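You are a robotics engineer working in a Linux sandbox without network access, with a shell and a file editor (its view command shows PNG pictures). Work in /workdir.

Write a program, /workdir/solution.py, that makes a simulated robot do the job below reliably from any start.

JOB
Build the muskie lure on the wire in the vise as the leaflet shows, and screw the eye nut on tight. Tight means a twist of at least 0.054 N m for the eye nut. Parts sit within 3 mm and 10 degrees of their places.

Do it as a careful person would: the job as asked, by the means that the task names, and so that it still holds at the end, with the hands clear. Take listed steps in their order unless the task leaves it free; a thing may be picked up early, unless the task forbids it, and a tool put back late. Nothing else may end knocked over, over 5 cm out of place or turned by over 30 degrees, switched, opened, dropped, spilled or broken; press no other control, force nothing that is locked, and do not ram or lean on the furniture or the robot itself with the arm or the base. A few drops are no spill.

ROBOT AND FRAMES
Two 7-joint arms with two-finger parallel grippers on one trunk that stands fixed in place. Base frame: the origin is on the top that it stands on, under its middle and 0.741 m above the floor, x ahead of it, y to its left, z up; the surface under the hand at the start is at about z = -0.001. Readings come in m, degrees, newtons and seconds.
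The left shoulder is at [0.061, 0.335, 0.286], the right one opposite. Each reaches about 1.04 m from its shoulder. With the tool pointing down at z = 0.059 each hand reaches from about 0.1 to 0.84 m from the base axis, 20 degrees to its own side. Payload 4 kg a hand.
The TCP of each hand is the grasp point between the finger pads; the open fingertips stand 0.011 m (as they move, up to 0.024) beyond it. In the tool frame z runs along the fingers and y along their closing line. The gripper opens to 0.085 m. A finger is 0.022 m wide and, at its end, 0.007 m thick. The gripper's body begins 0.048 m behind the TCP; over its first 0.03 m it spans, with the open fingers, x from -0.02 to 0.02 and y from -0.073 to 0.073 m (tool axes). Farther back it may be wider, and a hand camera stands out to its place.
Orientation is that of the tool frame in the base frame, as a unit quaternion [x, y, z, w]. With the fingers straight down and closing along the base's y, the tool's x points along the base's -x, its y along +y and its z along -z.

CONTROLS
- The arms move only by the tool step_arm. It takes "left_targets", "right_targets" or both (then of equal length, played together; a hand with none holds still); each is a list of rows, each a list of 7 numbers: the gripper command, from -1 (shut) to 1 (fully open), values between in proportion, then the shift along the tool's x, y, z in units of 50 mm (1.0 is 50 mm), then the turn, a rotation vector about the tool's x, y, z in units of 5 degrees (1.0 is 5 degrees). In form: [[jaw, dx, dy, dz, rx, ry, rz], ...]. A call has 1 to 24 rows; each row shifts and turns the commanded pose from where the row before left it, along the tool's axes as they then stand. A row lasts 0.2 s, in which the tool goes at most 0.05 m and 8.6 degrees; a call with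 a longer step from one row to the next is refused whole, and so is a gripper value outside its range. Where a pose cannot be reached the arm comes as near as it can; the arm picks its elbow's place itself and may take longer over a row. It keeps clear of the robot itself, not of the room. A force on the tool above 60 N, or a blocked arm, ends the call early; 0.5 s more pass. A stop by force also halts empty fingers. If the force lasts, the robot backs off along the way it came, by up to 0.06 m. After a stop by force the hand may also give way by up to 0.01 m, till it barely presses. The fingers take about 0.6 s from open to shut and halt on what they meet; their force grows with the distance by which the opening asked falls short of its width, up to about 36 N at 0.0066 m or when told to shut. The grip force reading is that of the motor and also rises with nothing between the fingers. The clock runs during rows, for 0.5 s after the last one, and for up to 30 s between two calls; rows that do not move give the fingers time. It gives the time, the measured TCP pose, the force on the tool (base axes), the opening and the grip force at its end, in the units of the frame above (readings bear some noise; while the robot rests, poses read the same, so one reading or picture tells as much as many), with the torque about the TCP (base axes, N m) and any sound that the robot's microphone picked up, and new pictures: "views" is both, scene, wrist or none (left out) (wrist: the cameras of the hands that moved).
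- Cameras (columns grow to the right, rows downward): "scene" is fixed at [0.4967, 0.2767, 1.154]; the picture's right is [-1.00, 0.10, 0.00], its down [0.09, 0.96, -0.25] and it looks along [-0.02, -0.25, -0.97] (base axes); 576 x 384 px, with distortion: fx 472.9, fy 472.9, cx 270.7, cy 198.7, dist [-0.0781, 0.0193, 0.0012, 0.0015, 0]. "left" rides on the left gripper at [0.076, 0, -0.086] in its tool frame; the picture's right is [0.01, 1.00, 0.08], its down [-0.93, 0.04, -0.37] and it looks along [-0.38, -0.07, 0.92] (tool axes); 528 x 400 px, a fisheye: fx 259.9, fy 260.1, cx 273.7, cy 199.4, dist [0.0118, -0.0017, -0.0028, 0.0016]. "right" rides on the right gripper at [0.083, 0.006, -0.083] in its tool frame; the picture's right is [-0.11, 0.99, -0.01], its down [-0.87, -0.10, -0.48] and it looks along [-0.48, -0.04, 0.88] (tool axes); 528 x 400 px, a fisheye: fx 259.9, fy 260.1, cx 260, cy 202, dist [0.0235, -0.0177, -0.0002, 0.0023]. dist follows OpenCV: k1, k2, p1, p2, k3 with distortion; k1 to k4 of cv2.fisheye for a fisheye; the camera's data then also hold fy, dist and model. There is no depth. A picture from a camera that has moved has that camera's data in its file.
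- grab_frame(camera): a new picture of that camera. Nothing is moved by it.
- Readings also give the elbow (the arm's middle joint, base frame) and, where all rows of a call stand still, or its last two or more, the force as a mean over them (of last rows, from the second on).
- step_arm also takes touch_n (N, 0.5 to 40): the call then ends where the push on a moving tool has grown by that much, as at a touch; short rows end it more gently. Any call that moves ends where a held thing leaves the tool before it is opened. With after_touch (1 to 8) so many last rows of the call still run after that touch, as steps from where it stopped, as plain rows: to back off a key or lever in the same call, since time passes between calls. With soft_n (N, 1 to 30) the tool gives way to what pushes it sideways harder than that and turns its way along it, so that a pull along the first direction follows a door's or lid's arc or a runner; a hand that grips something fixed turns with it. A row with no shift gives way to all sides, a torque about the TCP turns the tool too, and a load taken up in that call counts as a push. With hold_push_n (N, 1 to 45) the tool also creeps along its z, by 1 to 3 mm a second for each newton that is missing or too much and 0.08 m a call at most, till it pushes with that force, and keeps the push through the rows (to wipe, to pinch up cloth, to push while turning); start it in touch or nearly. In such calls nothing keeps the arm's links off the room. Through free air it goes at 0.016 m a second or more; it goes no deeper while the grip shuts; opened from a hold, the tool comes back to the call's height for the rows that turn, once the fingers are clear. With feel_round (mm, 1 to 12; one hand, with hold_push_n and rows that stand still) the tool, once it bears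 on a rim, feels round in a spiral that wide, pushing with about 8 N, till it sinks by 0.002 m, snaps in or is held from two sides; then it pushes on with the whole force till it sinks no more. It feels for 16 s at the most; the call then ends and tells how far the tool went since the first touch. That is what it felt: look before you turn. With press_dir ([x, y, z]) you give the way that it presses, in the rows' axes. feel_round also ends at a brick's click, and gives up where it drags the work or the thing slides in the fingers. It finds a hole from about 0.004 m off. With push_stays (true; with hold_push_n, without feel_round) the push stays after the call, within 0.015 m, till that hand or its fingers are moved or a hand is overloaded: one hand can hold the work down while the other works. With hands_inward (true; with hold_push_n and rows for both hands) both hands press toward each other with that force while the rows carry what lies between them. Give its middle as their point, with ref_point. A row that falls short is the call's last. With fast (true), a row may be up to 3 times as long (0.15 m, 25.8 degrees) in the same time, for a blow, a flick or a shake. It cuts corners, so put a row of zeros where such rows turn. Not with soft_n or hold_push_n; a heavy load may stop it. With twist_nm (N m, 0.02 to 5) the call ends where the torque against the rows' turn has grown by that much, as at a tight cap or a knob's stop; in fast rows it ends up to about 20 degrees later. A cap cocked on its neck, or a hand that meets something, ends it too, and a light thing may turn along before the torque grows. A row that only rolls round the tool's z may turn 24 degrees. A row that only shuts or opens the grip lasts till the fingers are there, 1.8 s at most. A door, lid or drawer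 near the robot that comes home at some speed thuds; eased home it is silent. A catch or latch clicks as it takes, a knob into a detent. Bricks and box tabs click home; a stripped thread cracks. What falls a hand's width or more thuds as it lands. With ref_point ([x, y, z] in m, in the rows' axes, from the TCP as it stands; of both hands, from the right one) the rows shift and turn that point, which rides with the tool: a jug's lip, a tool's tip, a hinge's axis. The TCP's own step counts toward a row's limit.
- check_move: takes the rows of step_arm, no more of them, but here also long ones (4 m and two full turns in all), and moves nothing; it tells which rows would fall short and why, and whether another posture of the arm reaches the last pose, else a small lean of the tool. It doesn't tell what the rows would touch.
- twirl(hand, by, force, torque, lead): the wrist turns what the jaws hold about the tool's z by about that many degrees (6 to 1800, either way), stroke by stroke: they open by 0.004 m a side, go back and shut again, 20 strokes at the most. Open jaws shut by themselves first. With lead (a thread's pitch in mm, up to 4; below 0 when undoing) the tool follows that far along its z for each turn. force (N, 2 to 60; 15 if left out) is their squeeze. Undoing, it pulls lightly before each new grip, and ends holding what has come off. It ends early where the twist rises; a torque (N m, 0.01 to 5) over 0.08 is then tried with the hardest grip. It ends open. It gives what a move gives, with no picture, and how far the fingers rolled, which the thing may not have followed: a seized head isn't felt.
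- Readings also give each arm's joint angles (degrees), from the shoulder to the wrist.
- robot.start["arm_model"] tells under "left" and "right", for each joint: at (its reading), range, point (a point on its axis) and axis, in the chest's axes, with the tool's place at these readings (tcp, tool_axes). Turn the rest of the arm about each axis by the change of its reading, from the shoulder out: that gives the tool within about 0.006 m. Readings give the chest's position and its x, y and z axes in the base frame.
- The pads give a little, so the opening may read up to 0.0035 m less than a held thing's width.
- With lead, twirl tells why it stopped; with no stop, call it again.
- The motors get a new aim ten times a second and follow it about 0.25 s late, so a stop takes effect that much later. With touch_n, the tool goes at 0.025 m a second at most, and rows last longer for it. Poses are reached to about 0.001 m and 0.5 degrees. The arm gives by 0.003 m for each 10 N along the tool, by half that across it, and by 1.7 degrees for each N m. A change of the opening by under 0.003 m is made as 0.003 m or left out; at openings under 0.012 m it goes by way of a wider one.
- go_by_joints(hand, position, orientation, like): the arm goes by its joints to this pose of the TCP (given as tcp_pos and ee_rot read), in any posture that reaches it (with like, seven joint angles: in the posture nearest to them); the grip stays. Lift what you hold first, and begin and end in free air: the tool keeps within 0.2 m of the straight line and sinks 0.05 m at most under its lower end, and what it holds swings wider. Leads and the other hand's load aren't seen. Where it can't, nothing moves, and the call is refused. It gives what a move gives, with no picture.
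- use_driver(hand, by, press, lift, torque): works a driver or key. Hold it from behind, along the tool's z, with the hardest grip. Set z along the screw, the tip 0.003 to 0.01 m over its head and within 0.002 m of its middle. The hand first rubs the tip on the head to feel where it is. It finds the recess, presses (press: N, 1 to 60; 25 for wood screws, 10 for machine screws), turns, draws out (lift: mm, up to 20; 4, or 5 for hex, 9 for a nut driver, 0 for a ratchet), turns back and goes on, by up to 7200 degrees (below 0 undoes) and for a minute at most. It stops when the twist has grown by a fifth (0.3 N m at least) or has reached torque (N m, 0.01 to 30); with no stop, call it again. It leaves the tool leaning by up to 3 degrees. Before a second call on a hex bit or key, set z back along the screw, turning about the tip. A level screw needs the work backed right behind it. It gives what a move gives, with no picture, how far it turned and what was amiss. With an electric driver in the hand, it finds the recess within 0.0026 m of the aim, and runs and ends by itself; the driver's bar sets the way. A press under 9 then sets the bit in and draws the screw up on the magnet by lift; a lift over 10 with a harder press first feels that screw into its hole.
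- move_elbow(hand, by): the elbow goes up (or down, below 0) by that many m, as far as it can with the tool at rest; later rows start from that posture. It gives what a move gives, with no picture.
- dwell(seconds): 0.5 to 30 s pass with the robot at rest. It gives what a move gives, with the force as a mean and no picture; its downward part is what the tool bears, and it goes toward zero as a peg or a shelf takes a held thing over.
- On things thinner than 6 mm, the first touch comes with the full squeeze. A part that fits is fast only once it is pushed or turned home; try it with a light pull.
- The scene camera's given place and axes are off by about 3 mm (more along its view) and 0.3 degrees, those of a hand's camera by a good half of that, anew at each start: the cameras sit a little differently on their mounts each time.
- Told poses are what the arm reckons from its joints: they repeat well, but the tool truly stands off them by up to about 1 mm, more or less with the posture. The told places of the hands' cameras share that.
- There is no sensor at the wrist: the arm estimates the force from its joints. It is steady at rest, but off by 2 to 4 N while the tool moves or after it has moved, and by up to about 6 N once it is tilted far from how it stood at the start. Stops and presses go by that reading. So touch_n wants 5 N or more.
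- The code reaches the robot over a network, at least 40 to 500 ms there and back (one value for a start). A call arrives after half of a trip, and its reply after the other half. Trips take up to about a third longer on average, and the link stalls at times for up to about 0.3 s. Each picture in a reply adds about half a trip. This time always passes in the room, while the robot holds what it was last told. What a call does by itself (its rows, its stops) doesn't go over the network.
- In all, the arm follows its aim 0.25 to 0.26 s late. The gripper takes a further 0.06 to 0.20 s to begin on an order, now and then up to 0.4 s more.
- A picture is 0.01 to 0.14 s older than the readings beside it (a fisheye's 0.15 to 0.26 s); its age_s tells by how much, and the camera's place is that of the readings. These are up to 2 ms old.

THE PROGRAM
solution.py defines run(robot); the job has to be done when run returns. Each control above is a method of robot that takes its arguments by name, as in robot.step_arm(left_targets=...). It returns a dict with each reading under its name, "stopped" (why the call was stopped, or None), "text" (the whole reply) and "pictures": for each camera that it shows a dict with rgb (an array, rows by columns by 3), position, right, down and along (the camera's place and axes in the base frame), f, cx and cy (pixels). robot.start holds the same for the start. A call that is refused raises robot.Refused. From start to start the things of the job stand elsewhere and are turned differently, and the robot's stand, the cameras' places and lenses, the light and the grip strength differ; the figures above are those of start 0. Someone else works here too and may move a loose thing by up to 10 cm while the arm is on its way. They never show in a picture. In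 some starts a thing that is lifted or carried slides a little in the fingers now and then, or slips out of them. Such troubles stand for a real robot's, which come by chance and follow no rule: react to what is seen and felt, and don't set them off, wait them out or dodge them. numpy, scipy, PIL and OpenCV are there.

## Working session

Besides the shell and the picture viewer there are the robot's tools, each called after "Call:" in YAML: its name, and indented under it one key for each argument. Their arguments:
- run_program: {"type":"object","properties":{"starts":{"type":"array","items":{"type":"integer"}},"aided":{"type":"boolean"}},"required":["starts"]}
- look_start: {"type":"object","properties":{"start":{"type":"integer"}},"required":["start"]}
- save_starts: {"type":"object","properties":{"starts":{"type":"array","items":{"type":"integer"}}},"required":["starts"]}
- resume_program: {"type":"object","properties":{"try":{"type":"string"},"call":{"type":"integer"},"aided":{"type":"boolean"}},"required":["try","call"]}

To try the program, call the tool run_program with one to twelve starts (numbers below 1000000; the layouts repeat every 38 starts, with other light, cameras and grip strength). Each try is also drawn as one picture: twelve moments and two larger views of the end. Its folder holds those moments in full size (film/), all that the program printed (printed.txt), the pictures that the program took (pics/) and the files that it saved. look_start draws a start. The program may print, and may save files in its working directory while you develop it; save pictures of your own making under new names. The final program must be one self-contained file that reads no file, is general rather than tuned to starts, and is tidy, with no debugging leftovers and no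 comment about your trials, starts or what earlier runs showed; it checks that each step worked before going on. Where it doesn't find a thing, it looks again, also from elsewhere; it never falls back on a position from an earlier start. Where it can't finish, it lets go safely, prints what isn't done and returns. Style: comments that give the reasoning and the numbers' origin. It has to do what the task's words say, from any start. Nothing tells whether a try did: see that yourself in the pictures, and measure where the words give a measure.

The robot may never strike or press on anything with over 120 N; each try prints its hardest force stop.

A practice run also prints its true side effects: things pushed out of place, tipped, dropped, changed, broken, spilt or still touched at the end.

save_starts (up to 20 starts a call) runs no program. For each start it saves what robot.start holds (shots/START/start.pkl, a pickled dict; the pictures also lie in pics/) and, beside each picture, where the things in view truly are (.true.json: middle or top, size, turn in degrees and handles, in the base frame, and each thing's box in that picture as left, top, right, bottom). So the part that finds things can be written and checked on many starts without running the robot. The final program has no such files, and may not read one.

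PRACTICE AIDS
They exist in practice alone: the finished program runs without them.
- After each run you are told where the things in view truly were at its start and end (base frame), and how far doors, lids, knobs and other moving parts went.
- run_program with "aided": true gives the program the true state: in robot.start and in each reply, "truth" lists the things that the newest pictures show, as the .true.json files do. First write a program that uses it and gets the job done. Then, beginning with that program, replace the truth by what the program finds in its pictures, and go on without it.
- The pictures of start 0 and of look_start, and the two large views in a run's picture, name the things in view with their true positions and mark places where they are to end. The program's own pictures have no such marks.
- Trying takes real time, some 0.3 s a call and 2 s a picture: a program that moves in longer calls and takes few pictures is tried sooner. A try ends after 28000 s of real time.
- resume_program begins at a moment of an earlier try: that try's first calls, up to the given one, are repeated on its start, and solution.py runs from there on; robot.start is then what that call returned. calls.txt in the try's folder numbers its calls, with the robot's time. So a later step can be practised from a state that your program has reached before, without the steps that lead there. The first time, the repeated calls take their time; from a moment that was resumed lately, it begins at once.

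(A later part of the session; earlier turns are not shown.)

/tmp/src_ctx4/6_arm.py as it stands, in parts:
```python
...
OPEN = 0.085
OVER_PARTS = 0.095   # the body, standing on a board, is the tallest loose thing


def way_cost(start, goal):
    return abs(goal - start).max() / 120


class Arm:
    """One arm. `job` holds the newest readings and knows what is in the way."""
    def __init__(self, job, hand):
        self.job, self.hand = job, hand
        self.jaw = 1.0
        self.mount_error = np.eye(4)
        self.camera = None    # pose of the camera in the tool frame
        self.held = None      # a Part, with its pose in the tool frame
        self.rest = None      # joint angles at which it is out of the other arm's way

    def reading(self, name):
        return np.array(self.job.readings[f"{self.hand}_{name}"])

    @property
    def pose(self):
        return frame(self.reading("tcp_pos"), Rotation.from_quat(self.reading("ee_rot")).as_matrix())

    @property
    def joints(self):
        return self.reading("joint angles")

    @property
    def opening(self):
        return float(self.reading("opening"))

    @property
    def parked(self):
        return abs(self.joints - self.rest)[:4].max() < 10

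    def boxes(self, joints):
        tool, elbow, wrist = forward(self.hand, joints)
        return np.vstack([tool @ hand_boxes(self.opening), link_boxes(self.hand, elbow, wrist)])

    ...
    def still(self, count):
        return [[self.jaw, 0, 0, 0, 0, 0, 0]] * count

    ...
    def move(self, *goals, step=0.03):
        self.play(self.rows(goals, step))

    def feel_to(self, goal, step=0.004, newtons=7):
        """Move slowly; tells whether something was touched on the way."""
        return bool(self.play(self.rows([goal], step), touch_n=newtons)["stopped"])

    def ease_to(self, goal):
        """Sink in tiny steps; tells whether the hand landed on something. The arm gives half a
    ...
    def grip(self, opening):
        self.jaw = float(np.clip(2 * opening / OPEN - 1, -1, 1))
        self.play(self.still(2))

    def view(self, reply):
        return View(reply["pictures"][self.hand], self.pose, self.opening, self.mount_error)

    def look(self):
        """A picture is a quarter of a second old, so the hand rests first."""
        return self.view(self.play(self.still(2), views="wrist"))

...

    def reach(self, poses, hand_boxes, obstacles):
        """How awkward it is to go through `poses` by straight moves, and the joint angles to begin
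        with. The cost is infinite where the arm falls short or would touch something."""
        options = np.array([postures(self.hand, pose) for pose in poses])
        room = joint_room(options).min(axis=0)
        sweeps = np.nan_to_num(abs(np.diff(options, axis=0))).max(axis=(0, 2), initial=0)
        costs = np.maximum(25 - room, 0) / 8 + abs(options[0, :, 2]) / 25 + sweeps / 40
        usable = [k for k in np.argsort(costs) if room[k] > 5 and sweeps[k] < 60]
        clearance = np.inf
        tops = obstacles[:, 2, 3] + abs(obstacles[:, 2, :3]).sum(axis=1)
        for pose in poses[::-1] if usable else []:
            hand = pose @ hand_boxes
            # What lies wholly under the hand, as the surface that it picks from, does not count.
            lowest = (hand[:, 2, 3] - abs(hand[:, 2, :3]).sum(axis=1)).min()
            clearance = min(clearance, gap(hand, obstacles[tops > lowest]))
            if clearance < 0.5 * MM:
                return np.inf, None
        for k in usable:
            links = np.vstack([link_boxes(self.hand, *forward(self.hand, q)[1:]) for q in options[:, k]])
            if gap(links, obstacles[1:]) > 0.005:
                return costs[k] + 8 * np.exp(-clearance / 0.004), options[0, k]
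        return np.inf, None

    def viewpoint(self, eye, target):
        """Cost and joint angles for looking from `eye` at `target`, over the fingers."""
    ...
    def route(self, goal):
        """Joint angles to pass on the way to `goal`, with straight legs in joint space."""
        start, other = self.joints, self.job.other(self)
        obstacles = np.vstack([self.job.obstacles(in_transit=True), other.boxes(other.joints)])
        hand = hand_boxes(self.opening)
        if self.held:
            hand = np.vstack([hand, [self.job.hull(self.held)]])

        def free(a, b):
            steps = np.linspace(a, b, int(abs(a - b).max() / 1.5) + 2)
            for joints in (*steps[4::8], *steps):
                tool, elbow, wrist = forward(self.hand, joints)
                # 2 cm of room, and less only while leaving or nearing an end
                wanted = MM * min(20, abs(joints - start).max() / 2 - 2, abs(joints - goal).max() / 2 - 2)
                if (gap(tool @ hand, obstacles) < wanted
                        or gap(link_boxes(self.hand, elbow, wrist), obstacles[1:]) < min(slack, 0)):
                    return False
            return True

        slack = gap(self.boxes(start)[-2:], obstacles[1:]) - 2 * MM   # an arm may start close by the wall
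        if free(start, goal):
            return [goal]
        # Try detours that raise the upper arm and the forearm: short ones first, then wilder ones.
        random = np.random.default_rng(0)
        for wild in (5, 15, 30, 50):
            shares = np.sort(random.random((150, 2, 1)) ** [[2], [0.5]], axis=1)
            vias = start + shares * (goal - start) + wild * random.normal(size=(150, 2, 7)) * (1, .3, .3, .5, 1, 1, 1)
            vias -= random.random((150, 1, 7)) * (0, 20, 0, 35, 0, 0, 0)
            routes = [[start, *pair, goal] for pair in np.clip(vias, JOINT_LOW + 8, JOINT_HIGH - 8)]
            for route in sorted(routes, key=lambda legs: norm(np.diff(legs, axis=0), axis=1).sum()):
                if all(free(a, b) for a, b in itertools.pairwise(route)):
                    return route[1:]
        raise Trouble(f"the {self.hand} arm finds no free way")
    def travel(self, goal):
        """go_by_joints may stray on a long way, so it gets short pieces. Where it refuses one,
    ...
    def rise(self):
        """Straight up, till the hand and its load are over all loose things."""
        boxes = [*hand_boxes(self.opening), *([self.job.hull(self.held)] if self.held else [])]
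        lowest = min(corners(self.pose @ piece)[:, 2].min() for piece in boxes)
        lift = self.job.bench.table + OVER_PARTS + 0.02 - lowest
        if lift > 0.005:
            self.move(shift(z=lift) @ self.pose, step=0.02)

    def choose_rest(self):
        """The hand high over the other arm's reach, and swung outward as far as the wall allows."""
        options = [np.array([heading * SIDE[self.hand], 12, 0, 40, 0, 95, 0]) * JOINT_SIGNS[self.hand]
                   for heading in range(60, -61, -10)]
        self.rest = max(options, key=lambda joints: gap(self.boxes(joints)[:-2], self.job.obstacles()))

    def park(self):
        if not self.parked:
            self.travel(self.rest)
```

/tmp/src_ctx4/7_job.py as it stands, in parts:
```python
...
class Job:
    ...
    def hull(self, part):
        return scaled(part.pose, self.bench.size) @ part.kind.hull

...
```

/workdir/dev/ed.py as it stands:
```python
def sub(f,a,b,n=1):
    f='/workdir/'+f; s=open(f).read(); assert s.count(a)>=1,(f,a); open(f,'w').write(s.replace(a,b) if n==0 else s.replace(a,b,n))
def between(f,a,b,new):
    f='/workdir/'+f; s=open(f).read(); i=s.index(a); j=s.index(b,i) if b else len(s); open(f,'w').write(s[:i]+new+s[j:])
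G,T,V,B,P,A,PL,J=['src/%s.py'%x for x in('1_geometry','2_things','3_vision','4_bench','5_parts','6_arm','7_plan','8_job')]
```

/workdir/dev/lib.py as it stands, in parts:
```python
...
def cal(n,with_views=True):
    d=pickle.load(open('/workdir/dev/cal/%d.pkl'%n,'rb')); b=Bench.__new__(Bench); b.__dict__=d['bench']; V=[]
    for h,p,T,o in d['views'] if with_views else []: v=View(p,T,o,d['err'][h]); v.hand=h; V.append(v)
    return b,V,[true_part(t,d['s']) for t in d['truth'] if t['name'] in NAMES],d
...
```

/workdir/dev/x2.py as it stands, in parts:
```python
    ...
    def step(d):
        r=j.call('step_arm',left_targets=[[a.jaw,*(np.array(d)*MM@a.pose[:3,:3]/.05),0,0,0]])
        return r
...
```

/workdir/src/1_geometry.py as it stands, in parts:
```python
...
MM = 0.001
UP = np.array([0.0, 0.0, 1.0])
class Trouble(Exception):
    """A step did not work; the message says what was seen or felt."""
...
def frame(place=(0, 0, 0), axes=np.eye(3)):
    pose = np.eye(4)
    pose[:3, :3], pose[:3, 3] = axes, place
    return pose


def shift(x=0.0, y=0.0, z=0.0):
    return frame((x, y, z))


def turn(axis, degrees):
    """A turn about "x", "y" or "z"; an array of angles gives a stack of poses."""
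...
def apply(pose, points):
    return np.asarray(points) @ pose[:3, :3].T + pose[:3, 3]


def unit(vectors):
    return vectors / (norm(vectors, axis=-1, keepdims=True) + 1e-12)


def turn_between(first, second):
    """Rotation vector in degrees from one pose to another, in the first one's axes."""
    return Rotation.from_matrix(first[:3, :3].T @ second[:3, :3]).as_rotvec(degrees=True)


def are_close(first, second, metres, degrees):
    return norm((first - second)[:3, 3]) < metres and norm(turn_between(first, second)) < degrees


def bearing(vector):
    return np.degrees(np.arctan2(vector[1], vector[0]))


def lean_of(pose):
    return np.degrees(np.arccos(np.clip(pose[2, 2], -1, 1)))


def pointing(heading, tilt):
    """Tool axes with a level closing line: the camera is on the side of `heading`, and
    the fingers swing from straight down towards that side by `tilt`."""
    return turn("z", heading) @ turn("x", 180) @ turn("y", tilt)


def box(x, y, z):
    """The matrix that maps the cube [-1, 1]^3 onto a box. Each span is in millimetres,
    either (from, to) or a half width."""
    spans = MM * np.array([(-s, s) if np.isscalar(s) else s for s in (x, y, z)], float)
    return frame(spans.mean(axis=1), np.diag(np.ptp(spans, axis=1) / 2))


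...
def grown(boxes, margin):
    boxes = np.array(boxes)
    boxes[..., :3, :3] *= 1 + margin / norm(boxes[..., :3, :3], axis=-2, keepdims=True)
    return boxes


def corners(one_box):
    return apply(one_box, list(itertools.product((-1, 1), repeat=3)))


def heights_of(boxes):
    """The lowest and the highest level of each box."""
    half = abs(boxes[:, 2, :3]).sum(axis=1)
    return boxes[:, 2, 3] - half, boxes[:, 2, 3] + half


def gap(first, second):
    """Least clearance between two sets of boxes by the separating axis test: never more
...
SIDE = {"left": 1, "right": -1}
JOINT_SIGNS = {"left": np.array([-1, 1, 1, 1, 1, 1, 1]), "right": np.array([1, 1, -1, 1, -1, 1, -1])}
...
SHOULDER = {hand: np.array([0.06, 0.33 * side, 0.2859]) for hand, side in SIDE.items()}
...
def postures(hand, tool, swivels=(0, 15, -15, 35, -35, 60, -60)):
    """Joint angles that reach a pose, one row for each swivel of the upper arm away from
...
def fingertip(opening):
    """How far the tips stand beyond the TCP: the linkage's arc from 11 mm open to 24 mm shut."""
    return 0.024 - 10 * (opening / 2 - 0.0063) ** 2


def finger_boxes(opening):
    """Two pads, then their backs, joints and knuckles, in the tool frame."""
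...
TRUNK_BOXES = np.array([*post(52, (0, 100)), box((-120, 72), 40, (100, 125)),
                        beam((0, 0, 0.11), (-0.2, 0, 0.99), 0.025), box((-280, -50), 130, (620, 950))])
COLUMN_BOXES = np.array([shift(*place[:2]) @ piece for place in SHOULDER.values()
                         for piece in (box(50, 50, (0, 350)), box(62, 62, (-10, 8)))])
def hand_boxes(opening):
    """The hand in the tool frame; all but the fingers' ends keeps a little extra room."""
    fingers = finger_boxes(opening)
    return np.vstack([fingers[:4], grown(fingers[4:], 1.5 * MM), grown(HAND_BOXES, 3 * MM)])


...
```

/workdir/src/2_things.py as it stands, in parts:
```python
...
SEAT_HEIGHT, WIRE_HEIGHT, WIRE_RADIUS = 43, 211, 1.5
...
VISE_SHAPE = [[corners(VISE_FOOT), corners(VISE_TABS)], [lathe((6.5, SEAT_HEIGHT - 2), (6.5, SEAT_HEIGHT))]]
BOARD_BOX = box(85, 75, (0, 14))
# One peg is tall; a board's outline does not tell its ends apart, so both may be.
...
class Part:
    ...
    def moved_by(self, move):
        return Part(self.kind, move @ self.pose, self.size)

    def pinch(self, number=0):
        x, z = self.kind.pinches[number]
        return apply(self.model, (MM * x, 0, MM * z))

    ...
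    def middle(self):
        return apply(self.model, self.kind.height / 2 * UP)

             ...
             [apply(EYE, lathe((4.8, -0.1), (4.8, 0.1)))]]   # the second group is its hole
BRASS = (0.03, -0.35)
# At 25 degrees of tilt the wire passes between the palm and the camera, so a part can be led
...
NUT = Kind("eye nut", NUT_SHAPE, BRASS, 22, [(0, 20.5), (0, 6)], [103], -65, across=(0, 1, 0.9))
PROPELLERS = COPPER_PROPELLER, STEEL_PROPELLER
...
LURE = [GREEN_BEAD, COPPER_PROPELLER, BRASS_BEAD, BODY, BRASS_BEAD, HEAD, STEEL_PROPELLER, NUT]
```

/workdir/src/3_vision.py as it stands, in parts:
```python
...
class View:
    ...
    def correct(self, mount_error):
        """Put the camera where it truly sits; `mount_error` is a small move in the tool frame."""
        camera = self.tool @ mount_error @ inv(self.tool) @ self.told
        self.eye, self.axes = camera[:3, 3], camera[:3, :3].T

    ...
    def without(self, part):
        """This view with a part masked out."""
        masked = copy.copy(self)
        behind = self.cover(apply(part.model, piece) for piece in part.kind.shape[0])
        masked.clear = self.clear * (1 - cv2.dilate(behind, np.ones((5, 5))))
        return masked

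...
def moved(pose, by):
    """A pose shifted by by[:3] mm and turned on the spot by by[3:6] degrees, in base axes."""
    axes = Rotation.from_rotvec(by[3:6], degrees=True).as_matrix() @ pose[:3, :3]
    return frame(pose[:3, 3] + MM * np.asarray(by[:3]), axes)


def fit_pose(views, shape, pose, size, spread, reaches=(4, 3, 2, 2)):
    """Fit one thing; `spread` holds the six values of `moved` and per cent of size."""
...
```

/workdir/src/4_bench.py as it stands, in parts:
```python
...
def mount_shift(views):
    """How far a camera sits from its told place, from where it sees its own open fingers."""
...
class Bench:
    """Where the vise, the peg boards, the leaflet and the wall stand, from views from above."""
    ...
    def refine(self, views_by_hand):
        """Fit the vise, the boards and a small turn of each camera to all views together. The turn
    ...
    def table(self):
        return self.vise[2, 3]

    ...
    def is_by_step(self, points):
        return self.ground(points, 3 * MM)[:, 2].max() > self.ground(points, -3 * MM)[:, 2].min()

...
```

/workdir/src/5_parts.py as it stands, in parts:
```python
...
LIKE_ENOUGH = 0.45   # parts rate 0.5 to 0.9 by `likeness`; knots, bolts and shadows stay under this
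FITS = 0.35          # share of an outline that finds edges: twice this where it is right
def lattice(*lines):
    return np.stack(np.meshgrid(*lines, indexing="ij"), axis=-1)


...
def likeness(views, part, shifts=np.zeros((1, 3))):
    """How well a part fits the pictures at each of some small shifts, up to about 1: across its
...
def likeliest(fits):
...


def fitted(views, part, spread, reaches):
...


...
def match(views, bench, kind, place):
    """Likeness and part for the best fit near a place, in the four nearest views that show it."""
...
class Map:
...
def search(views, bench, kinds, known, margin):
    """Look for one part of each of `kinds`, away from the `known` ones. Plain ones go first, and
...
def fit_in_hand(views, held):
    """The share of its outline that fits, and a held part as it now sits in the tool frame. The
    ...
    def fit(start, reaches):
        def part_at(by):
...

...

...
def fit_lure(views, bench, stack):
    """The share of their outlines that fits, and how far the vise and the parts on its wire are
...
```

```bash
cd /workdir && git mv 2>/dev/null; rm src/7_job.py && cd dev && python3 - <<'E'
from ed import *
sub(T,'BOARD_BOX = box(85, 75, (0, 14))','BOARD_BOX = box(84.5, 74.5, (0, 14))')
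sub(A,'''    def boxes(self, joints):''','''    @property
    def outfit(self):
        """The hand's boxes and its load's, in the tool frame."""
        return np.array([*hand_boxes(self.opening), *([self.held.hull] if self.held else [])])

    @property
    def pad_corners(self):
        return np.vstack([corners(pad) for pad in self.pose @ finger_boxes(self.opening)[:2]])

    def boxes(self, joints):''')
sub(A,'''        self.jaw = float(np.clip(2 * opening / OPEN - 1, -1, 1))
        self.play(self.still(2))
''','''        self.jaw = float(np.clip(2 * opening / OPEN - 1, -1, 1))
        self.job.call("step_arm", **{f"{self.hand}_targets": self.still(2)})

    def let_go(self):
        self.grip(self.opening + 0.008)
        self.held = None
''')
between(A,'        costs = np.maximum(25','        for k in usable:','''        costs = np.maximum(25 - room, 0) / 8 + abs(options[0, :, 2]) / 25 + sweeps / 40
        costs += STRAINED * ((room < 5) | (sweeps > 60))
        usable = [k for k in np.argsort(costs) if room[k] > 2 and sweeps[k] < 120]
        clearance, tops = np.inf, heights_of(obstacles)[1]
        for pose in poses[::-1] if usable else []:
            # What lies wholly under the hand, as the surface that it picks from, does not count.
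            clearance = min(clearance, gap(pose @ hand, obstacles[tops > heights_of(pose @ hand)[0].min()]))
            if clearance < 0.5 * MM:
                return np.inf, None
''')
sub(A,'def reach(self, poses, hand_boxes, obstacles)','def reach(self, poses, hand, obstacles)')
sub(A,'''tallest loose thing
''','''tallest loose thing
STRAINED = 10        # cost of a move by a joint's limit or with a swinging wrist; easy ones cost 0 to 3
''')
sub(A,'''        hand = hand_boxes(self.opening)
        if self.held:
            hand = np.vstack([hand, [self.job.hull(self.held)]])
''','''        hand = self.outfit
''')
sub(A,'''        random = np.random.default_rng(0)
''','''        random = self.job.random
''')
between(A,'        """Straight up, till the hand','        if lift >','''        """Straight up, till the hand and its load are over all loose things and clear of the wire."""
        bench = self.job.bench
        lift = bench.table + OVER_PARTS + 0.02 - heights_of(self.pose @ self.outfit)[0].min()
        if norm(self.pose[:2, 3] - bench.tip[:2]) < 0.07:
            lift = max(lift, bench.tip[2] + 0.065 - self.pose[2, 3])
''')
sub(A,'''            self.travel(self.rest)''','''            self.travel(self.rest)

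''')
sub(A,'self.job','self.scene',0); sub(A,'job','scene',0)
E
cd .. && cat >> src/6_arm.py <<'E'

# ---------------------------------------------------------------- knowing what is where
UNSEEN = box(2000, 2000, (-500, 190))   # keeps the hands over the leaflet till it has been found
# Rings of places to look down on, as (across, along) the table from the vise, each with how far
# beyond the boards it shows the table. The first holds all that was laid out; a dropped part rolls.
RINGS = [(0.1, [(0.1, -0.3), (0.1, -0.1), (0.1, 0.1), (0.1, 0.3),
                (-0.1, 0.3), (-0.1, 0.1), (-0.1, -0.1), (-0.1, -0.3)]),
         (0.3, [(0, -0.5), (0.3, -0.35), (0.25, 0), (0.3, 0.35), (0, 0.5), (-0.22, 0.2), (-0.22, -0.2)]),
         (0.55, [(0, -0.7), (0.35, -0.6), (0, -0.2), (0, 0.2), (0.35, 0.6), (0, 0.7)])]


class Scene:
    """The robot's newest readings and all that its cameras have found."""

    def __init__(self, robot):
        self.robot, self.readings = robot, robot.start
        self.arms = {hand: Arm(self, hand) for hand in SIDE}
        self.random = np.random.default_rng(0)
        self.bench = None
        self.loose = []   # parts that lie about
        self.stack = []   # parts on the wire

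    def call(self, control, **arguments):
        self.readings = getattr(self.robot, control)(**arguments)
        return self.readings

    def other(self, arm):
        return next(each for each in self.arms.values() if each is not arm)

    def obstacles(self, but=None, in_transit=False):
        """All that an arm must not touch, with the table first."""
        boxes = [*(self.bench.boxes() if self.bench else [UNSEEN]), *TRUNK_BOXES, *COLUMN_BOXES,
                 *(grown(part.hull, MM) for part in self.loose + self.stack if part is not but)]
        if in_transit:
            boxes[0] = shift(z=OVER_PARTS) @ boxes[0]
        return np.array(boxes)

    def place_of(self, number):
        """A part of the lure where it belongs. The leaflet's view from above has the propellers
        along the vise."""
        height = SEAT_HEIGHT * MM + sum(kind.height for kind in LURE[:number])
        if LURE[number] is NUT:
            height = (WIRE_HEIGHT - NUT_MOUTH) * MM
        return Part(LURE[number], self.bench.vise @ shift(z=height * self.bench.size), self.bench.size)

    def go(self, arm, joints):
        """Only one arm works at a time."""
        self.other(arm).park()
        arm.travel(joints)

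    def first_look(self, views, aside):
        """Both hands look inward, back and far ahead from about their starting height. Together
        with the starting views that shows all within reach, and each camera in three rolls."""
        for x, heading, tilt in ((0.40, -90, 0), (0.40, 0, 0), (0.56, 0, 45)):
            for arm in sorted(self.arms.values(), key=lambda arm: arm.pose[1, 3] * SIDE[arm.hand]):
                side = SIDE[arm.hand]
                arm.travel(postures(arm.hand, shift(x, aside * side, 0.44) @ pointing(heading * side, tilt))[0])
                views[arm.hand].append(arm.look())

    def correct_cameras(self, views, errors):
        for hand, arm in self.arms.items():
            arm.mount_error = errors[hand] @ arm.mount_error
            arm.camera = arm.mount_error @ inv(views[hand][0].tool) @ views[hand][0].told
            for view in views[hand]:
                view.correct(arm.mount_error)

    def look_from(self, arm, eye, target):
        """A list with the view, or an empty one if the arm can't get its camera there."""
        _, joints = arm.viewpoint(eye, target)
        if joints is None:
            return []
        self.go(arm, joints)
        return [arm.look()]

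    def look_down_on(self, ring):
        """Each hand's views from over the wire's height; the better placed arm takes each spot."""
        def cost(arm, spot):
            return arm.viewpoint(spot + 0.37 * UP, spot)[0] + 3 * norm(spot - SHOULDER[arm.hand])

        spots = apply(self.bench.middle, [(*spot, 0) for spot in ring])
        chosen = [min(self.arms.values(), key=lambda arm: cost(arm, spot)) for spot in spots]
        return {arm.hand: [view for spot, best in zip(spots, chosen) if best is arm
                           for view in self.look_from(arm, spot + 0.37 * UP, spot)]
                for arm in sorted(self.arms.values(), key=lambda arm: arm.parked)}

    def look_at_lure(self):
        """Two slanting views of the whole wire, from the handiest sides."""
        target = (self.bench.vise[:3, 3] + self.bench.tip) / 2
        eyes = [target + apply(turn("z", heading), (0.19, 0, 0.17)) for heading in range(0, 360, 45)]
        options = sorted(itertools.product(self.arms.values(), eyes),
                         key=lambda option: option[0].viewpoint(option[1], target)[0] + 10 * option[0].parked)
        return [view for arm, eye in options[:2] for view in self.look_from(arm, eye, target)]

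    def survey(self):
        """Find the fixed things, how the cameras sit, and the parts."""
        views = {hand: [arm.look()] for hand, arm in self.arms.items()}
        for aside in (0.16, 0.34):
            self.first_look(views, aside)
            self.correct_cameras(views, {hand: mount_shift(views[hand]) for hand in views})
            bench = Bench(sum(views.values(), []))
            if bench.is_sure:
                break
        else:
            raise Trouble("the vise, the boards or the leaflet are not to be seen")
        self.bench = bench
        self.correct_cameras(views, bench.refine(views))
        for arm in self.arms.values():
            arm.choose_rest()
        for hand, near in self.look_down_on(RINGS[0][1]).items():
            views[hand] += near
        self.correct_cameras(views, bench.refine(views))
        self.loose = search(sum(views.values(), []), bench, LURE, [], RINGS[0][0])

    def missing(self):
        """Kinds of the parts that are neither on the wire nor known to lie about."""
        return list((Counter(LURE) - Counter(part.kind for part in self.stack + self.loose)).elements())

    def find_parts(self, vacant):
        """Look for all loose parts anew, in ever wider rings, but not where `vacant` ones were."""
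        views, found = [], []
        for margin, ring in RINGS:
            views += sum(self.look_down_on(ring).values(), [])
            self.loose = found
            found += search(views, self.bench, self.missing(), self.stack + found + vacant, margin)
            if LURE[len(self.stack)] in self.missing():   # it may have slipped onto the wire
                self.note_if_seated(self.look_at_lure(), LIKE_ENOUGH)
            if not self.missing():
                return

    def sight_wire(self, views):
        """The wire's tip as these views show it. Each posture of an arm is off by its own
        millimetre, so the place is taken anew before each approach."""
        share, offset = fit_lure(views, self.bench, self.stack)
        offset = offset * (share > FITS)
        self.bench.vise = shift(*offset[:2]) @ self.bench.vise
        for part in self.stack:
            part.pose = shift(*offset[:2]) @ part.pose
        return self.bench.tip + offset[2] * UP

    def note_if_seated(self, views, enough):
        """Add the next part to the stack if it shows plainly enough in its place; tells whether it does."""
        score, part = fit_on_wire(views, self.place_of(len(self.stack)), self.stack)
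        if score > enough:
            self.stack.append(part)
        return score > enough


E
cat >> src/5_parts.py <<'E'
def fit_on_wire(views, part, others):
    """How plainly a part shows in its place on the wire, and the part at the yaw that it has there."""
    for other in others:
        views = [view.without(other) if other.pose[2, 3] > part.pose[2, 3] else view for view in views]
    shifts = MM * lattice((-1, 0, 1), (-1, 0, 1), (-2, 0, 2)).reshape(-1, 3)
    part = max((part.spun(yaw) for yaw in range(0, 180 if part.kind.is_flat else 1, 5)),
               key=lambda spun: likeness(views, spun, shifts).max())
    pose, _, share = fit_pose(views, part.kind.shape, part.pose, part.size, (1, 1, 1, 0, 0, 4, 0), (5, 3, 2))
    score = (share + likeness(views, Part(part.kind, pose, part.size))[0]) / 2
    return score, part.spun(turn_between(part.pose, pose)[2])


E
cat > src/7_plan.py <<'E'
# ---------------------------------------------------------------- planning
STAND_OFF = 0.04   # from here a part shows whole over the fingertips
SWAY = 0.02        # to either side; seen from both, the wire's distance is good to half a millimetre
AWKWARD = 10       # cost of a plan from which a second grip is worth the trouble
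TILTS = (0, 12, -12, 25, -25, 35, -35, 44, -44, 53, 60, 70)   # beyond them the hand meets the table


class Bite(NamedTuple):
    """How far a part goes in from the pads' lower side and from their tips, and how much wider
    than it the jaws come down, in millimetres."""
    inside: float
    deep: float
    play: float
    cost: float


FULL_BITE = Bite(11, 11, 7, 0)   # the pads are 22 mm wide
# For tight corners. A negative `inside` counts from the other side; 2.5 mm still hold 10 N.
SMALL_BITES = [Bite(11, 11, 4, 1), Bite(11, 3, 4, 2), Bite(3.5, 11, 4, 2), Bite(-3.5, 11, 4, 2),
               Bite(2.5, 2.5, 4, 4), Bite(-2.5, 2.5, 4, 4)]


class Grip(NamedTuple):
    """A way to take a part."""
    arm: Arm
    heading: float   # as for `pointing`, but counted from the heading that is square to the part
    tilt: float
    pinch: int
    bite: Bite
    cost: float = np.inf
    joints: np.ndarray = None   # over the part


class Way(NamedTuple):
    """A way onto the wire: the joint angles over it, the part's yaw and where it is let go."""
    cost: float
    joints: np.ndarray
    yaw: float
    height: float


def cheapest(plans):
    return min(plans, key=lambda plan: plan.cost, default=None)


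def grasp_of(part, grip):
    """The tool's pose on a part. The part goes as deep between the pads as the bite asks and
    as their lowest corner leaves room for."""
    square = part.pose[:3, 1] if part.kind.is_flat else np.cross(part.pose[:3, 2] + (0.01, 0, 0), UP)
    tool = frame(part.pinch(grip.pinch)) @ pointing(bearing(square) + 90 + grip.heading, grip.tilt)
    steep = np.sqrt(abs(tool[2, 0:3:2]) + 1e-6)   # the steeper edge can keep the wider margin
    room = (tool[2, 3] - part.bottom) / MM
    inside, deep = MM * np.clip(room / steep.sum() / steep, 1.5, np.abs(grip.bite[:2]))
    side = np.sign(grip.bite.inside) * (1 if grip.tilt >= 0 else -1)
    across = apply(inv(tool), part.points)[:, 1]
    return tool @ shift(side * (11 * MM - inside), (across.min() + across.max()) / 2, deep - fingertip(part.width))


def span_of(part, tool, bite=FULL_BITE):
    """The opening with which the jaws pass a part."""
    return min(np.ptp(part.points @ tool[:3, 1]) + bite.play * MM, OPEN)


def skew_of(part, tool):
    """Degrees between the closing line and the lines along which a part can be squeezed."""
    return np.degrees(np.arccos(min(norm(tool[:3, 1] @ part.pose[:3, :3] * np.floor(part.kind.across)), 1)))


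def squeezed(part, tool, pinch):
    """A part in the tool frame once the pads have centred it and turned it to suit them."""
    part = part.moved_by(inv(tool))
    taken = part.pose[:3, :3] @ unit(part.pose[1, :3] * part.kind.across)
    swing = Rotation.from_quat([*np.cross(taken, (0, 1, 0)), 1 + taken[1]]).as_matrix()
    return part.moved_by(frame(part.pinch(pinch) * (1, 0, 1), swing) @ frame(-part.pinch(pinch)))


def upright_tilt(held):
    """The tool's tilt at which a held part stands upright."""
    return np.degrees(np.arctan2(held.pose[0, 2], -held.pose[2, 2]))


def holding_at(held, place, yaw):
    """The tool's pose that has a held part upright with its lower mouth at a place."""
    return frame(place) @ turn("z", yaw) @ inv(held.pose)


class Planner(Scene):
    """Chooses the arm, the grip and the way for each part, by trying them all on the boxes."""

    def __init__(self, robot):
        super().__init__(robot)
        self.misses = []   # grasps that did not work, and are tried again only for want of others

    def way_in(self, grasp):
        """Poses from over the loose things to a grasp."""
        near = grasp @ shift(z=-STAND_OFF)
        return [shift(z=max(self.bench.table + OVER_PARTS + 0.05 - near[2, 3], 0.02)) @ near, near, grasp]

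    def rated(self, part, grip, obstacles):
        """The grip with its cost and joint angles. The pads may touch what the part lies on."""
        grasp = grasp_of(part, grip)
        hand = np.vstack([hand_boxes(span_of(part, grasp, grip.bite)), finger_boxes(part.width)[:2]])
        cost, joints = grip.arm.reach([*self.way_in(shift(z=1.5 * MM) @ grasp), shift(z=0.12) @ grasp], hand, obstacles)
        cost += grip.bite.cost + 2 * (grip.pinch > 0) + skew_of(part, grasp) / 6
        cost += 4 * sum(are_close(grasp, miss, 0.015, 20) for miss in self.misses)
        return grip._replace(cost=cost, joints=joints)

    def grips(self, part, but, pinch=0, bite=FULL_BITE, step=15):
        """All grips of one style with which a part can be taken and lifted."""
        for arm in self.arms.values():
            obstacles = arm.obstacles(but=but)
            for heading, tilt in itertools.product(range(0, 360, step), TILTS if bite.inside > 0 else TILTS[:3]):
                grip = self.rated(part, Grip(arm, heading, tilt, pinch, bite), obstacles)
                if grip.joints is not None:
                    yield grip

    def any_grip(self, part):
        """The safest grip for merely moving a part, or None. One that stands on its head needs
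        a tilted grip, or the hand could not swing far enough to lay it down."""
        best = None
        for pinch, bite in itertools.product(range(len(part.kind.pinches)), [FULL_BITE, *SMALL_BITES]):
            if best is None or best.cost > bite.cost + 2 * (pinch > 0) + 3:
                grips = [grip._replace(cost=grip.cost + abs(grip.tilt - 50 * (lean_of(part.pose) > 135)) / 25)
                         for grip in self.grips(part, part, pinch, bite)]
                best = cheapest(grips + [best] * bool(best))
        return best

    def ways(self, arm, held, but=None):
        """All ways to put a held part onto the wire. It is led down as far as the hand can go."""
        obstacles, hand = arm.obstacles(but=but), hand_boxes(span_of(held, np.eye(4)))
        tip, seat = self.bench.tip, self.place_of(len(self.stack)).pose
        falls = np.minimum((0.002, 0.018, 0.035, 0.05, 0.09, 0.13), max(tip[2] - 0.008 - seat[2, 3], 0))
        for yaw in bearing(seat[:3, 0]) + np.arange(0, 360, 180 if held.kind in PROPELLERS else 15):
            for fall in np.unique(falls):
                poses = [holding_at(held, (*tip[:2], z), yaw) for z in np.linspace(tip[2] + 0.025, seat[2, 3] + fall, 3)]
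                sways = [poses[0] @ shift(y=y) for y in (0, -SWAY, SWAY)] * (held.kind is NUT)
                cost, joints = arm.reach([*sways, *poses, poses[-1] @ shift(z=-STAND_OFF)], hand, obstacles)
                if joints is not None:
                    yield Way(cost + (fall / 0.04) ** 2, joints, yaw, seat[2, 3] + fall)
                    if cost < 3:
                        break

    def best_grip(self, part, known_ways):
        """The grip that does best on the table, on the way and at the wire, or None. The ways
        at the wire depend only on how the part is turned in the hand, so they are kept."""
        plans = []
        for grip in self.grips(part, part):
            grasp = grasp_of(part, grip)
            held = squeezed(part, grasp, grip.pinch)
            tilt = upright_tilt(held)
            if skew_of(part, grasp) < 20 and abs(tilt) < 95:
                key = grip.arm, round(tilt / 3), grip.heading % 180 * part.kind.is_flat
                if key not in known_ways:
                    known_ways[key] = list(self.ways(grip.arm, held, but=part))
                cost = grip.cost + abs(tilt - part.kind.best_tilt) / 25
                plans += [grip._replace(cost=cost + way.cost + 2 * way_cost(grip.joints, way.joints))
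                          for way in known_ways[key]]
        return min(plans, key=lambda grip: grip.cost + way_cost(grip.arm.joints, grip.joints) / 2, default=None)

    def is_shut_in_later(self, part):
        """Whether the lure, as it will stand at this part's turn, leaves no easy grip on it."""
        stack, self.stack = self.stack, [self.place_of(number) for number in range(LURE.index(part.kind))]
        near = norm(part.middle[:2] - self.bench.tip[:2]) < 0.1
        shut_in = self.stack and near and not any(grip.cost < AWKWARD / 2 for grip in self.grips(part, part))
        self.stack = stack
        return shut_in

    def free_spots(self):
        """Places with a hand's room round them, the handiest for both arms first."""
        obstacles = self.obstacles()[1:]
        spots = [shift(x, y, self.bench.table) for x in np.arange(0.2, 0.7, 0.02) for y in np.arange(-0.4, 0.41, 0.02)]
        # Parts lie up to 0.25 m across the table from the vise, so that much is table.
        spots = [spot for spot in spots if abs((inv(self.bench.middle) @ spot)[0, 3]) < 0.2
                 and gap(spot @ box(20, 20, (0, 200))[None], obstacles) > 0.045]
        chosen = []
        for spot in sorted(spots, key=lambda spot: norm(spot[:2, 3] - (0.42, 0))):
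            if all(norm(spot[:3, 3] - other) > 0.12 for other in chosen):
                chosen.append(spot[:3, 3])
        return chosen[:4]

    def plan_setting_down(self, arm):
        """The held part where it is best laid for its next grip, and the joint angles over that."""
        held, known_ways, plans = arm.held, {}, []
        obstacles, hand = arm.obstacles(), hand_boxes(arm.opening + 0.008)
        is_next = held.kind is LURE[len(self.stack)]
        # Only a swing about the closing line can bring the part to a lean at which it rests.
        tilts = {(upright_tilt(held) + sign * lean + 180) % 360 - 180 for lean in held.kind.rests for sign in (-1, 1)}
        for spot in self.free_spots():
            for tilt in (tilt for tilt in tilts if min(TILTS) - 5 < tilt < max(TILTS) + 5):
                onward = None
                for heading in range(0, 360, 30):
                    there = held.moved_by(pointing(heading, tilt))
                    there = there.moved_by(frame(spot - (*there.middle[:2], there.bottom)))
                    tool = there.pose @ inv(held.pose)
                    # Pads that reach lower than the part let it fall the last few millimetres.
                    tool = shift(z=np.clip(spot[2] - heights_of(tool @ hand)[0].min(), 0, 0.008) + 2 * MM) @ tool
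                    cost, joints = arm.reach([shift(z=0.13) @ tool, *self.way_in(tool)], hand, obstacles)
                    if joints is not None:
                        if onward is None or held.kind.is_flat or lean_of(there.pose) > 5:
                            grip = is_next and self.best_grip(there, known_ways)
                            onward = grip.cost if grip else 50 * is_next + lean_of(there.pose) / 20
                        plans.append((2 * onward + cost + way_cost(arm.joints, joints), there, tool, joints))
            if any(plan[0] < 2 * AWKWARD for plan in plans):
                break
        if not plans:
            raise Trouble(f"there is no place to lay the {held.kind.name} down")
        return min(plans, key=lambda plan: plan[0])[1:]


E
cat > src/8_job.py <<'E'
# ---------------------------------------------------------------- doing the job
DOUBT = 0.004    # heights from the cameras and the arm's own error add up to this at the worst
ASKEW = 6        # degrees; of the 10 allowed to a propeller, this leaves 4 for the camera's error
TWIST = 0.1      # N m; well over the 0.054 asked, and enough for twirl to use its hardest grip
PITCH = 0.5      # mm a turn, of the M3 thread on the wire
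ATTEMPTS = 8
# Where to try for the tip, in mm away from the camera and across: pictures leave most doubt in
# depth, and the steps are as far as a countersink reaches.
PROBES = [(0, 0), (2.2, 0), (-2.2, 0), (0, 0), (0, 2.2), (0, -2.2), (4.4, 0), (-4.4, 0)]


class Job(Planner):
    def __init__(self, robot):
        super().__init__(robot)
        self.vacant = []   # parts that a close look did not find where they were thought to lie

    # ---- taking and laying down

    def relocate(self, views, part):
        """Take a part's pose anew from close views. The newest has to show it: it may have been moved."""
        spread = (2, 2, 1.5, *[5 * part.is_propped] * 2, 6, 1)
        seen = fitted(views, part, spread, (6, 4, 3, 2))
        fits = [(likeness(views[-1:], seen)[0] + 0.03, seen)]
        if len(views) == 1:
            fits.append(match(views, self.bench, part.kind, part.middle))
        score, seen = likeliest(fits)
        if score < FITS:
            self.vacant = [part]
            raise Trouble(f"the {part.kind.name} is not where it was seen")
        part.pose = seen.pose

    def approach(self, part, grip):
        """Look at a part from above and from near by; tells whether the grip still suits it."""
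        arm, views = grip.arm, []
        arm.grip(min(span_of(part, grasp_of(part, grip), grip.bite), OPEN))
        self.go(arm, grip.joints)
        for stage in range(2):
            planned = grasp_of(part, grip)
            arm.move(self.way_in(planned)[stage])
            views.append(arm.look())
            self.relocate(views, part)
            if norm(part.middle - self.bench.vise[:3, 3]) < 0.09:
                self.sight_wire([view.without(part) for view in views])
            if (not are_close(planned, grasp_of(part, grip), 0.012, 15)
                    or self.rated(part, grip, arm.obstacles(but=part)).joints is None):
                arm.move(self.way_in(planned)[0])
                return False
        return True

    def pick(self, part, grip):
        """Small parts give the pads only a few millimetres, so the pads feel for the surface,
        which also tells the part's true height, and a last look centres them."""
        arm, grasp = grip.arm, grasp_of(part, grip)
        self.misses.append(grasp)
        arm.move(shift(z=DOUBT) @ grasp @ shift(z=-0.018), step=0.012)
        if arm.feel_to(shift(z=DOUBT) @ grasp):
            raise Trouble(f"the hand met something on its way down to the {part.kind.name}")
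        room = arm.pad_corners[:, 2].min() - part.bottom
        landed = arm.ease_to(shift(z=-DOUBT - (room + 2 * MM) * (room < 0.013)) @ arm.pose)
        if landed and room < 0.013 and not self.bench.is_by_step(np.vstack([arm.pad_corners, part.points])):
            part.pose = shift(z=np.clip(arm.pad_corners[:, 2].min() - part.bottom, -DOUBT, DOUBT)) @ part.pose
        part.pose = fitted([arm.look()], part, (1.2, 1.2, 0.3, 0, 0, 3, 0), (4, 3, 2)).pose
        # The tips advance as the jaws shut, which must not drive them into the surface.
        advance = (fingertip(arm.opening) - fingertip(part.width)) * arm.pose[2, 2] * landed
        grasp = grasp_of(part, grip)
        grasp[2, 3] = arm.pose[2, 3] + advance
        if not are_close(grasp, arm.pose, 0.8 * MM, 3):
            arm.move(shift(z=2 * MM) @ arm.pose, shift(z=2 * MM) @ grasp, grasp)
        arm.grip(0)
        arm.held = squeezed(part, arm.pose, grip.pinch)
        self.loose.remove(part)
        self.check_jaws(arm)
        arm.move(shift(z=0.01) @ arm.pose, step=0.004)
        arm.rise()
        self.check_jaws(arm)
        self.misses.pop()

    def set_down(self, arm):
        part, down, joints = self.plan_setting_down(arm)
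        arm.travel(joints)
        arm.move(shift(z=DOUBT + 2 * MM) @ down, step=0.02)
        self.check_jaws(arm)
        arm.ease_to(shift(z=-2 * DOUBT) @ down)
        arm.let_go()
        self.loose.append(part)
        arm.move(*self.way_in(shift(z=MM) @ arm.pose)[::-1], step=0.015)

    def move_aside(self, part):
        """Lay a part where there is room. If it is hemmed in by others, those go first."""
        for _ in range(ATTEMPTS):
            near = sorted((other for other in self.loose if norm(other.middle - part.middle) < 0.1),
                          key=lambda other: norm(other.middle - part.middle))
            moved_part, grip = next(((other, grip) for other in near if (grip := self.any_grip(other))), (None, None))
            if grip is None:
                break
            if self.approach(moved_part, grip):
                self.pick(moved_part, grip)
                self.set_down(grip.arm)
                if moved_part is part:
                    return
        raise Trouble(f"no arm can take the {part.kind.name}")

    def make_room(self):
        """Parts that the growing lure would shut in are moved while they can be."""
        for part in list(self.loose):
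            if part in self.loose and self.is_shut_in_later(part):
                self.move_aside(part)

    def check_jaws(self, arm):
        if arm.opening < 2 * MM:
            raise Trouble(f"the jaws are shut without the {arm.held.kind.name}")

    # ---- threading

    def take_aim(self, arm, views):
        """See how the part sits in the jaws by now, and give the tip's place in the same views."""
        self.check_jaws(arm)
        share, held = fit_in_hand(views, arm.held)
        if share < FITS or abs(arm.opening - held.width) > 3.5 * MM:
            raise Trouble(f"the {held.kind.name} does not sit squarely in the jaws")
        arm.held = held
        return self.sight_wire([view.without(held.moved_by(view.tool)) for view in views])

    def hover(self, arm):
        """Bring the held part over the wire; gives its way and the tip. If it has slid in the jaws
        meanwhile, the way is chosen anew."""
        for _ in range(3):
            planned = arm.held.pose
            way = min(self.ways(arm, arm.held), default=None,
                      key=lambda way: way.cost + 2 * way_cost(arm.joints, way.joints))
            if way is None:
                break
            arm.travel(way.joints)
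            over, views = arm.pose, []
            for aside in (-SWAY, SWAY, 0) if arm.held.kind is NUT else (0,):
                arm.move(over @ shift(y=aside))
                views.append(arm.look())
            tip = self.take_aim(arm, views)
            if are_close(planned, arm.held.pose, 4 * MM, 5):
                return way, tip
        raise Trouble(f"the {arm.held.kind.name} can't be brought onto the wire as it is held")

    def find_tip(self, arm, way, tip):
        """Lower the held part till the tip is inside it. If it lands on its rim, look again and
        try beside that. The nut lands either way, so a picture has to tell how far it has sunk."""
        for aside in MM * np.array(PROBES):
            aim = tip + apply(turn("z", bearing(arm.pose[:3, 1]) + 90), (*aside, 0))
            touch = holding_at(arm.held, aim, way.yaw)
            arm.move(shift(z=0.007) @ touch, step=0.01)
            arm.move(shift(z=0.003) @ touch)
            landed = arm.ease_to(shift(z=-0.007) @ touch)
            self.check_jaws(arm)
            if not landed and arm.held.kind is not NUT:
                return
            tip = self.take_aim(arm, [arm.look()])
            sunk = tip[2] - (arm.pose @ arm.held.pose)[2, 3]
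            print("   probe", aside, landed, "sunk %.1f" % (sunk * 1e3))
            if landed and arm.held.kind is NUT and abs(sunk / MM - NUT_MOUTH) < NUT_MOUTH / 2:
                return
            arm.move(shift(z=0.012) @ arm.pose)
        raise Trouble(f"the {arm.held.kind.name} does not go onto the wire")

    def thread(self, arm):
        kind = arm.held.kind
        way, tip = self.hover(arm)
        self.find_tip(arm, way, tip)
        fall = (arm.pose @ arm.held.pose)[2, 3] - way.height
        if kind is not NUT and fall > 2 * MM:
            arm.feel_to(shift(z=-fall) @ arm.pose, step=0.008, newtons=12)
        arm.let_go()
        arm.move(arm.pose @ shift(z=-STAND_OFF), step=0.015)
        seated = self.note_if_seated([arm.look()], FITS)
        arm.rise()
        if not seated:
            raise Trouble(f"the {kind.name} does not show in its place on the wire")

    def put_on(self, number):
        """Thread one part. If no grip leads well onto the wire, it is first laid down where it
        can be taken better, and each time that happens a worse grip will do."""
        for attempt in range(ATTEMPTS):
            if len(self.stack) > number:
                return
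            part = next((part for part in self.loose[::-1] if part.kind is LURE[number]), None)
            if part is None:
                raise Trouble(f"the {LURE[number].name} is not to be seen")
            grip = None if part.is_propped else self.best_grip(part, {})
            if grip is None or grip.cost > AWKWARD * 1.5 ** attempt:
                self.move_aside(part)
            elif self.approach(part, grip):
                self.pick(part, grip)
                self.thread(grip.arm)
        raise Trouble(f"no grip on the {LURE[number].name} leads onto the wire")

    def straighten(self, number):
        """A propeller spins freely, and a fall or a touch may turn it. Jaws that shut on a blade
        turn it into line with themselves, by up to 30 degrees at a time."""
        for _ in range(ATTEMPTS):
            part = self.stack[number]
            askew = (turn_between(self.bench.vise, part.pose)[2] + 90) % 180 - 90
            print("   askew %.1f" % askew)
            if abs(askew) < ASKEW:
                return
            goal = part.spun(-np.clip(askew, -30, 30))
            play = (span_of(part, goal.pose) - span_of(goal, goal.pose)) / MM + FULL_BITE.play
            grip = cheapest(grip._replace(cost=grip.cost + grip.arm.parked) for pinch in range(3)
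                            for grip in self.grips(goal, part, pinch, FULL_BITE._replace(play=play), step=180))
            if grip is None:
                break
            arm = grip.arm
            arm.grip(span_of(goal, goal.pose, grip.bite))
            self.go(arm, grip.joints)
            arm.move(self.way_in(grasp_of(goal, grip))[1])
            self.sight_wire([arm.look()])
            over, near, grasp = self.way_in(shift(z=1.5 * MM) @ grasp_of(part.spun(-np.clip(askew, -30, 30)), grip))
            if not arm.feel_to(grasp):
                arm.grip(0)
                arm.let_go()
            arm.move(near, step=0.015)
            self.stack[number] = fit_on_wire([arm.look()], part, self.stack)[1]
            arm.move(over)
            arm.rise()
        raise Trouble(f"the {LURE[number].name} does not stand along the vise")

    # ---- the nut

    def over_nut(self, arm):
        """Cost, joint angles and grasp for taking the eye by its flats from above, with the wrist
        wound as far back as it goes. The tips reach 6 mm past the eye's middle, short of the collar."""
        nut, plans = self.stack[-1], []
        for heading in (0, 180):
            grasp = frame(nut.pinch(), nut.pose[:3, :3]) @ pointing(heading, 0) @ shift(z=-0.018)
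            cost, joints = arm.reach([shift(z=0.03) @ grasp, grasp], hand_boxes(0.035), arm.obstacles(but=nut))
            plans.append((cost + (0 if joints is None else joints[6] * JOINT_SIGNS[arm.hand][6] / 40), joints, grasp))
        return min(plans, key=lambda plan: plan[0])

    def tighten(self):
        """Screw the nut on, about half a turn at a time. twirl feels the seat well, but opens too
        little to go back round the eye, so the hand goes back over it. A stop counts once a
        fresh grip meets it again at once."""
        self.put_on(LURE.index(NUT))
        arm = min(self.arms.values(), key=lambda arm: self.over_nut(arm)[0] + 5 * arm.parked)
        arm.grip(0.035)
        stopped = False
        for stroke in range(30):   # twice what the 6 turns of thread take
            _, joints, _ = self.over_nut(arm)
            if joints is None:
                raise Trouble("no arm reaches the eye nut from above")
            self.go(arm, joints)
            if stroke == 0:
                self.sight_wire([arm.look()])
            grasp = self.over_nut(arm)[2]
            arm.move(shift(z=0.004) @ grasp, step=0.01)
            arm.move(grasp)
            by = float(np.clip(130 - arm.joints[6] * JOINT_SIGNS[arm.hand][6], 60, 240))
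            reply = self.call("twirl", hand=arm.hand, by=by, force=15, torque=TWIST, lead=PITCH)
            rolled, empty = reply["fingers rolled"], False
            self.stack[-1] = self.stack[-1].spun(turn_between(arm.pose, grasp)[2])
            self.stack[-1].pose[2, 3] = max(self.stack[-1].pose[2, 3] - PITCH * MM * rolled / 360, self.bench.tip[2] - 6 * MM)
            arm.grip(0.035)
            arm.move(shift(z=0.03) @ arm.pose)
            was_stopped, stopped = stopped, "torque asked for" in (reply["stopped"] or "")
            if was_stopped and stopped and rolled < 45:
                return
        raise Trouble("the eye nut does not come tight")

    def inspect(self):
        """Look the finished lure over, and turn back a propeller that has been brushed."""
        views = self.look_at_lure()
        self.sight_wire(views)
        fits = [fit_on_wire(views, part, self.stack) for part in self.stack]
        print("   inspect", [round(fit[0], 2) for fit in fits])
        self.stack = [part for _, part in fits]
        for kind in PROPELLERS:
            self.straighten(LURE.index(kind))

    # ---- when something goes wrong

    def free_hands(self):
        """Get each hand empty and clear of everything. A part that is on the wire stays there."""
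        for arm in self.arms.values():
            if arm.held:
                arm.grip(0)
                from_tip = (arm.pose @ arm.held.pose)[:3, 3] - self.bench.tip
                if arm.opening < 2 * MM or (norm(from_tip[:2]) < 6 * MM and from_tip[2] < -5 * MM):
                    arm.grip(max(arm.opening, arm.held.width) + 0.008)
                    arm.held = None
            arm.rise()
            if arm.held:
                self.set_down(arm)

    def insist(self, step, *arguments):
        """Do a step. After any trouble, things may lie anywhere, so all are looked for anew."""
        for attempt in range(ATTEMPTS):
            try:
                if attempt:
                    self.free_hands()
                    vacant, self.vacant = self.vacant, []
                    if len(self.stack) < len(LURE):
                        self.find_parts(vacant)
                return step(*arguments)
            except (Trouble, self.robot.Refused) as trouble:
                print(f"At {self.readings['time']:.0f} s: {trouble}.")
        raise Trouble(f"{ATTEMPTS} attempts at one step have failed")

    def build(self):
        self.survey()
        self.insist(self.make_room)
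        for number, kind in enumerate(LURE):
            self.insist(self.put_on, number)
            if kind in PROPELLERS:
                self.insist(self.straighten, number)
        self.insist(self.tighten)
        self.insist(self.inspect)


def run(robot):
    job = Job(robot)
    try:
        job.build()
        print("The lure is built and its eye nut is tight.")
    except (Trouble, robot.Refused) as trouble:
        left = ", ".join(kind.name for kind in LURE[len(job.stack):]) or "none"
        print(f"Not done: {trouble}. Parts not on the wire: {left}.")
    try:
        if job.bench:
            job.free_hands()
            for arm in job.arms.values():
                arm.park()
    except (Trouble, robot.Refused) as trouble:
        print(f"The arms stay where they are: {trouble}.")
E
cd dev && python3 - <<'E'
from ed import *
sub(T,'''    def pinch(self''','''    def spun(self, degrees):
        return Part(self.kind, self.pose @ turn("z", degrees), self.size)

    def pinch(self''')
sub(T,'BRASS = (0.03','NUT_MOUTH = 2.4   # how far it sinks onto the tip before its thread begins\nBRASS = (0.03')
E
python3 - <<'E'
exec(open('lib.py').read())
A=np.array([[d['score'],d['share'],d['bscore'],min(d['bshare']),d['lscore'],d['lshare'],d['wscore'],d['rshare']] for d in (cal(n,False)[0].__dict__ for n in range(38))]); print(np.percentile(A,[0,10,50],axis=0).round(2))
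E
```

```text
[[0.4  0.53 0.32 0.52 0.24 0.56 0.09 0.66]
 [0.46 0.58 0.41 0.57 0.43 0.65 0.15 0.7 ]
 [0.52 0.65 0.49 0.66 0.5  0.74 0.36 0.75]]
```

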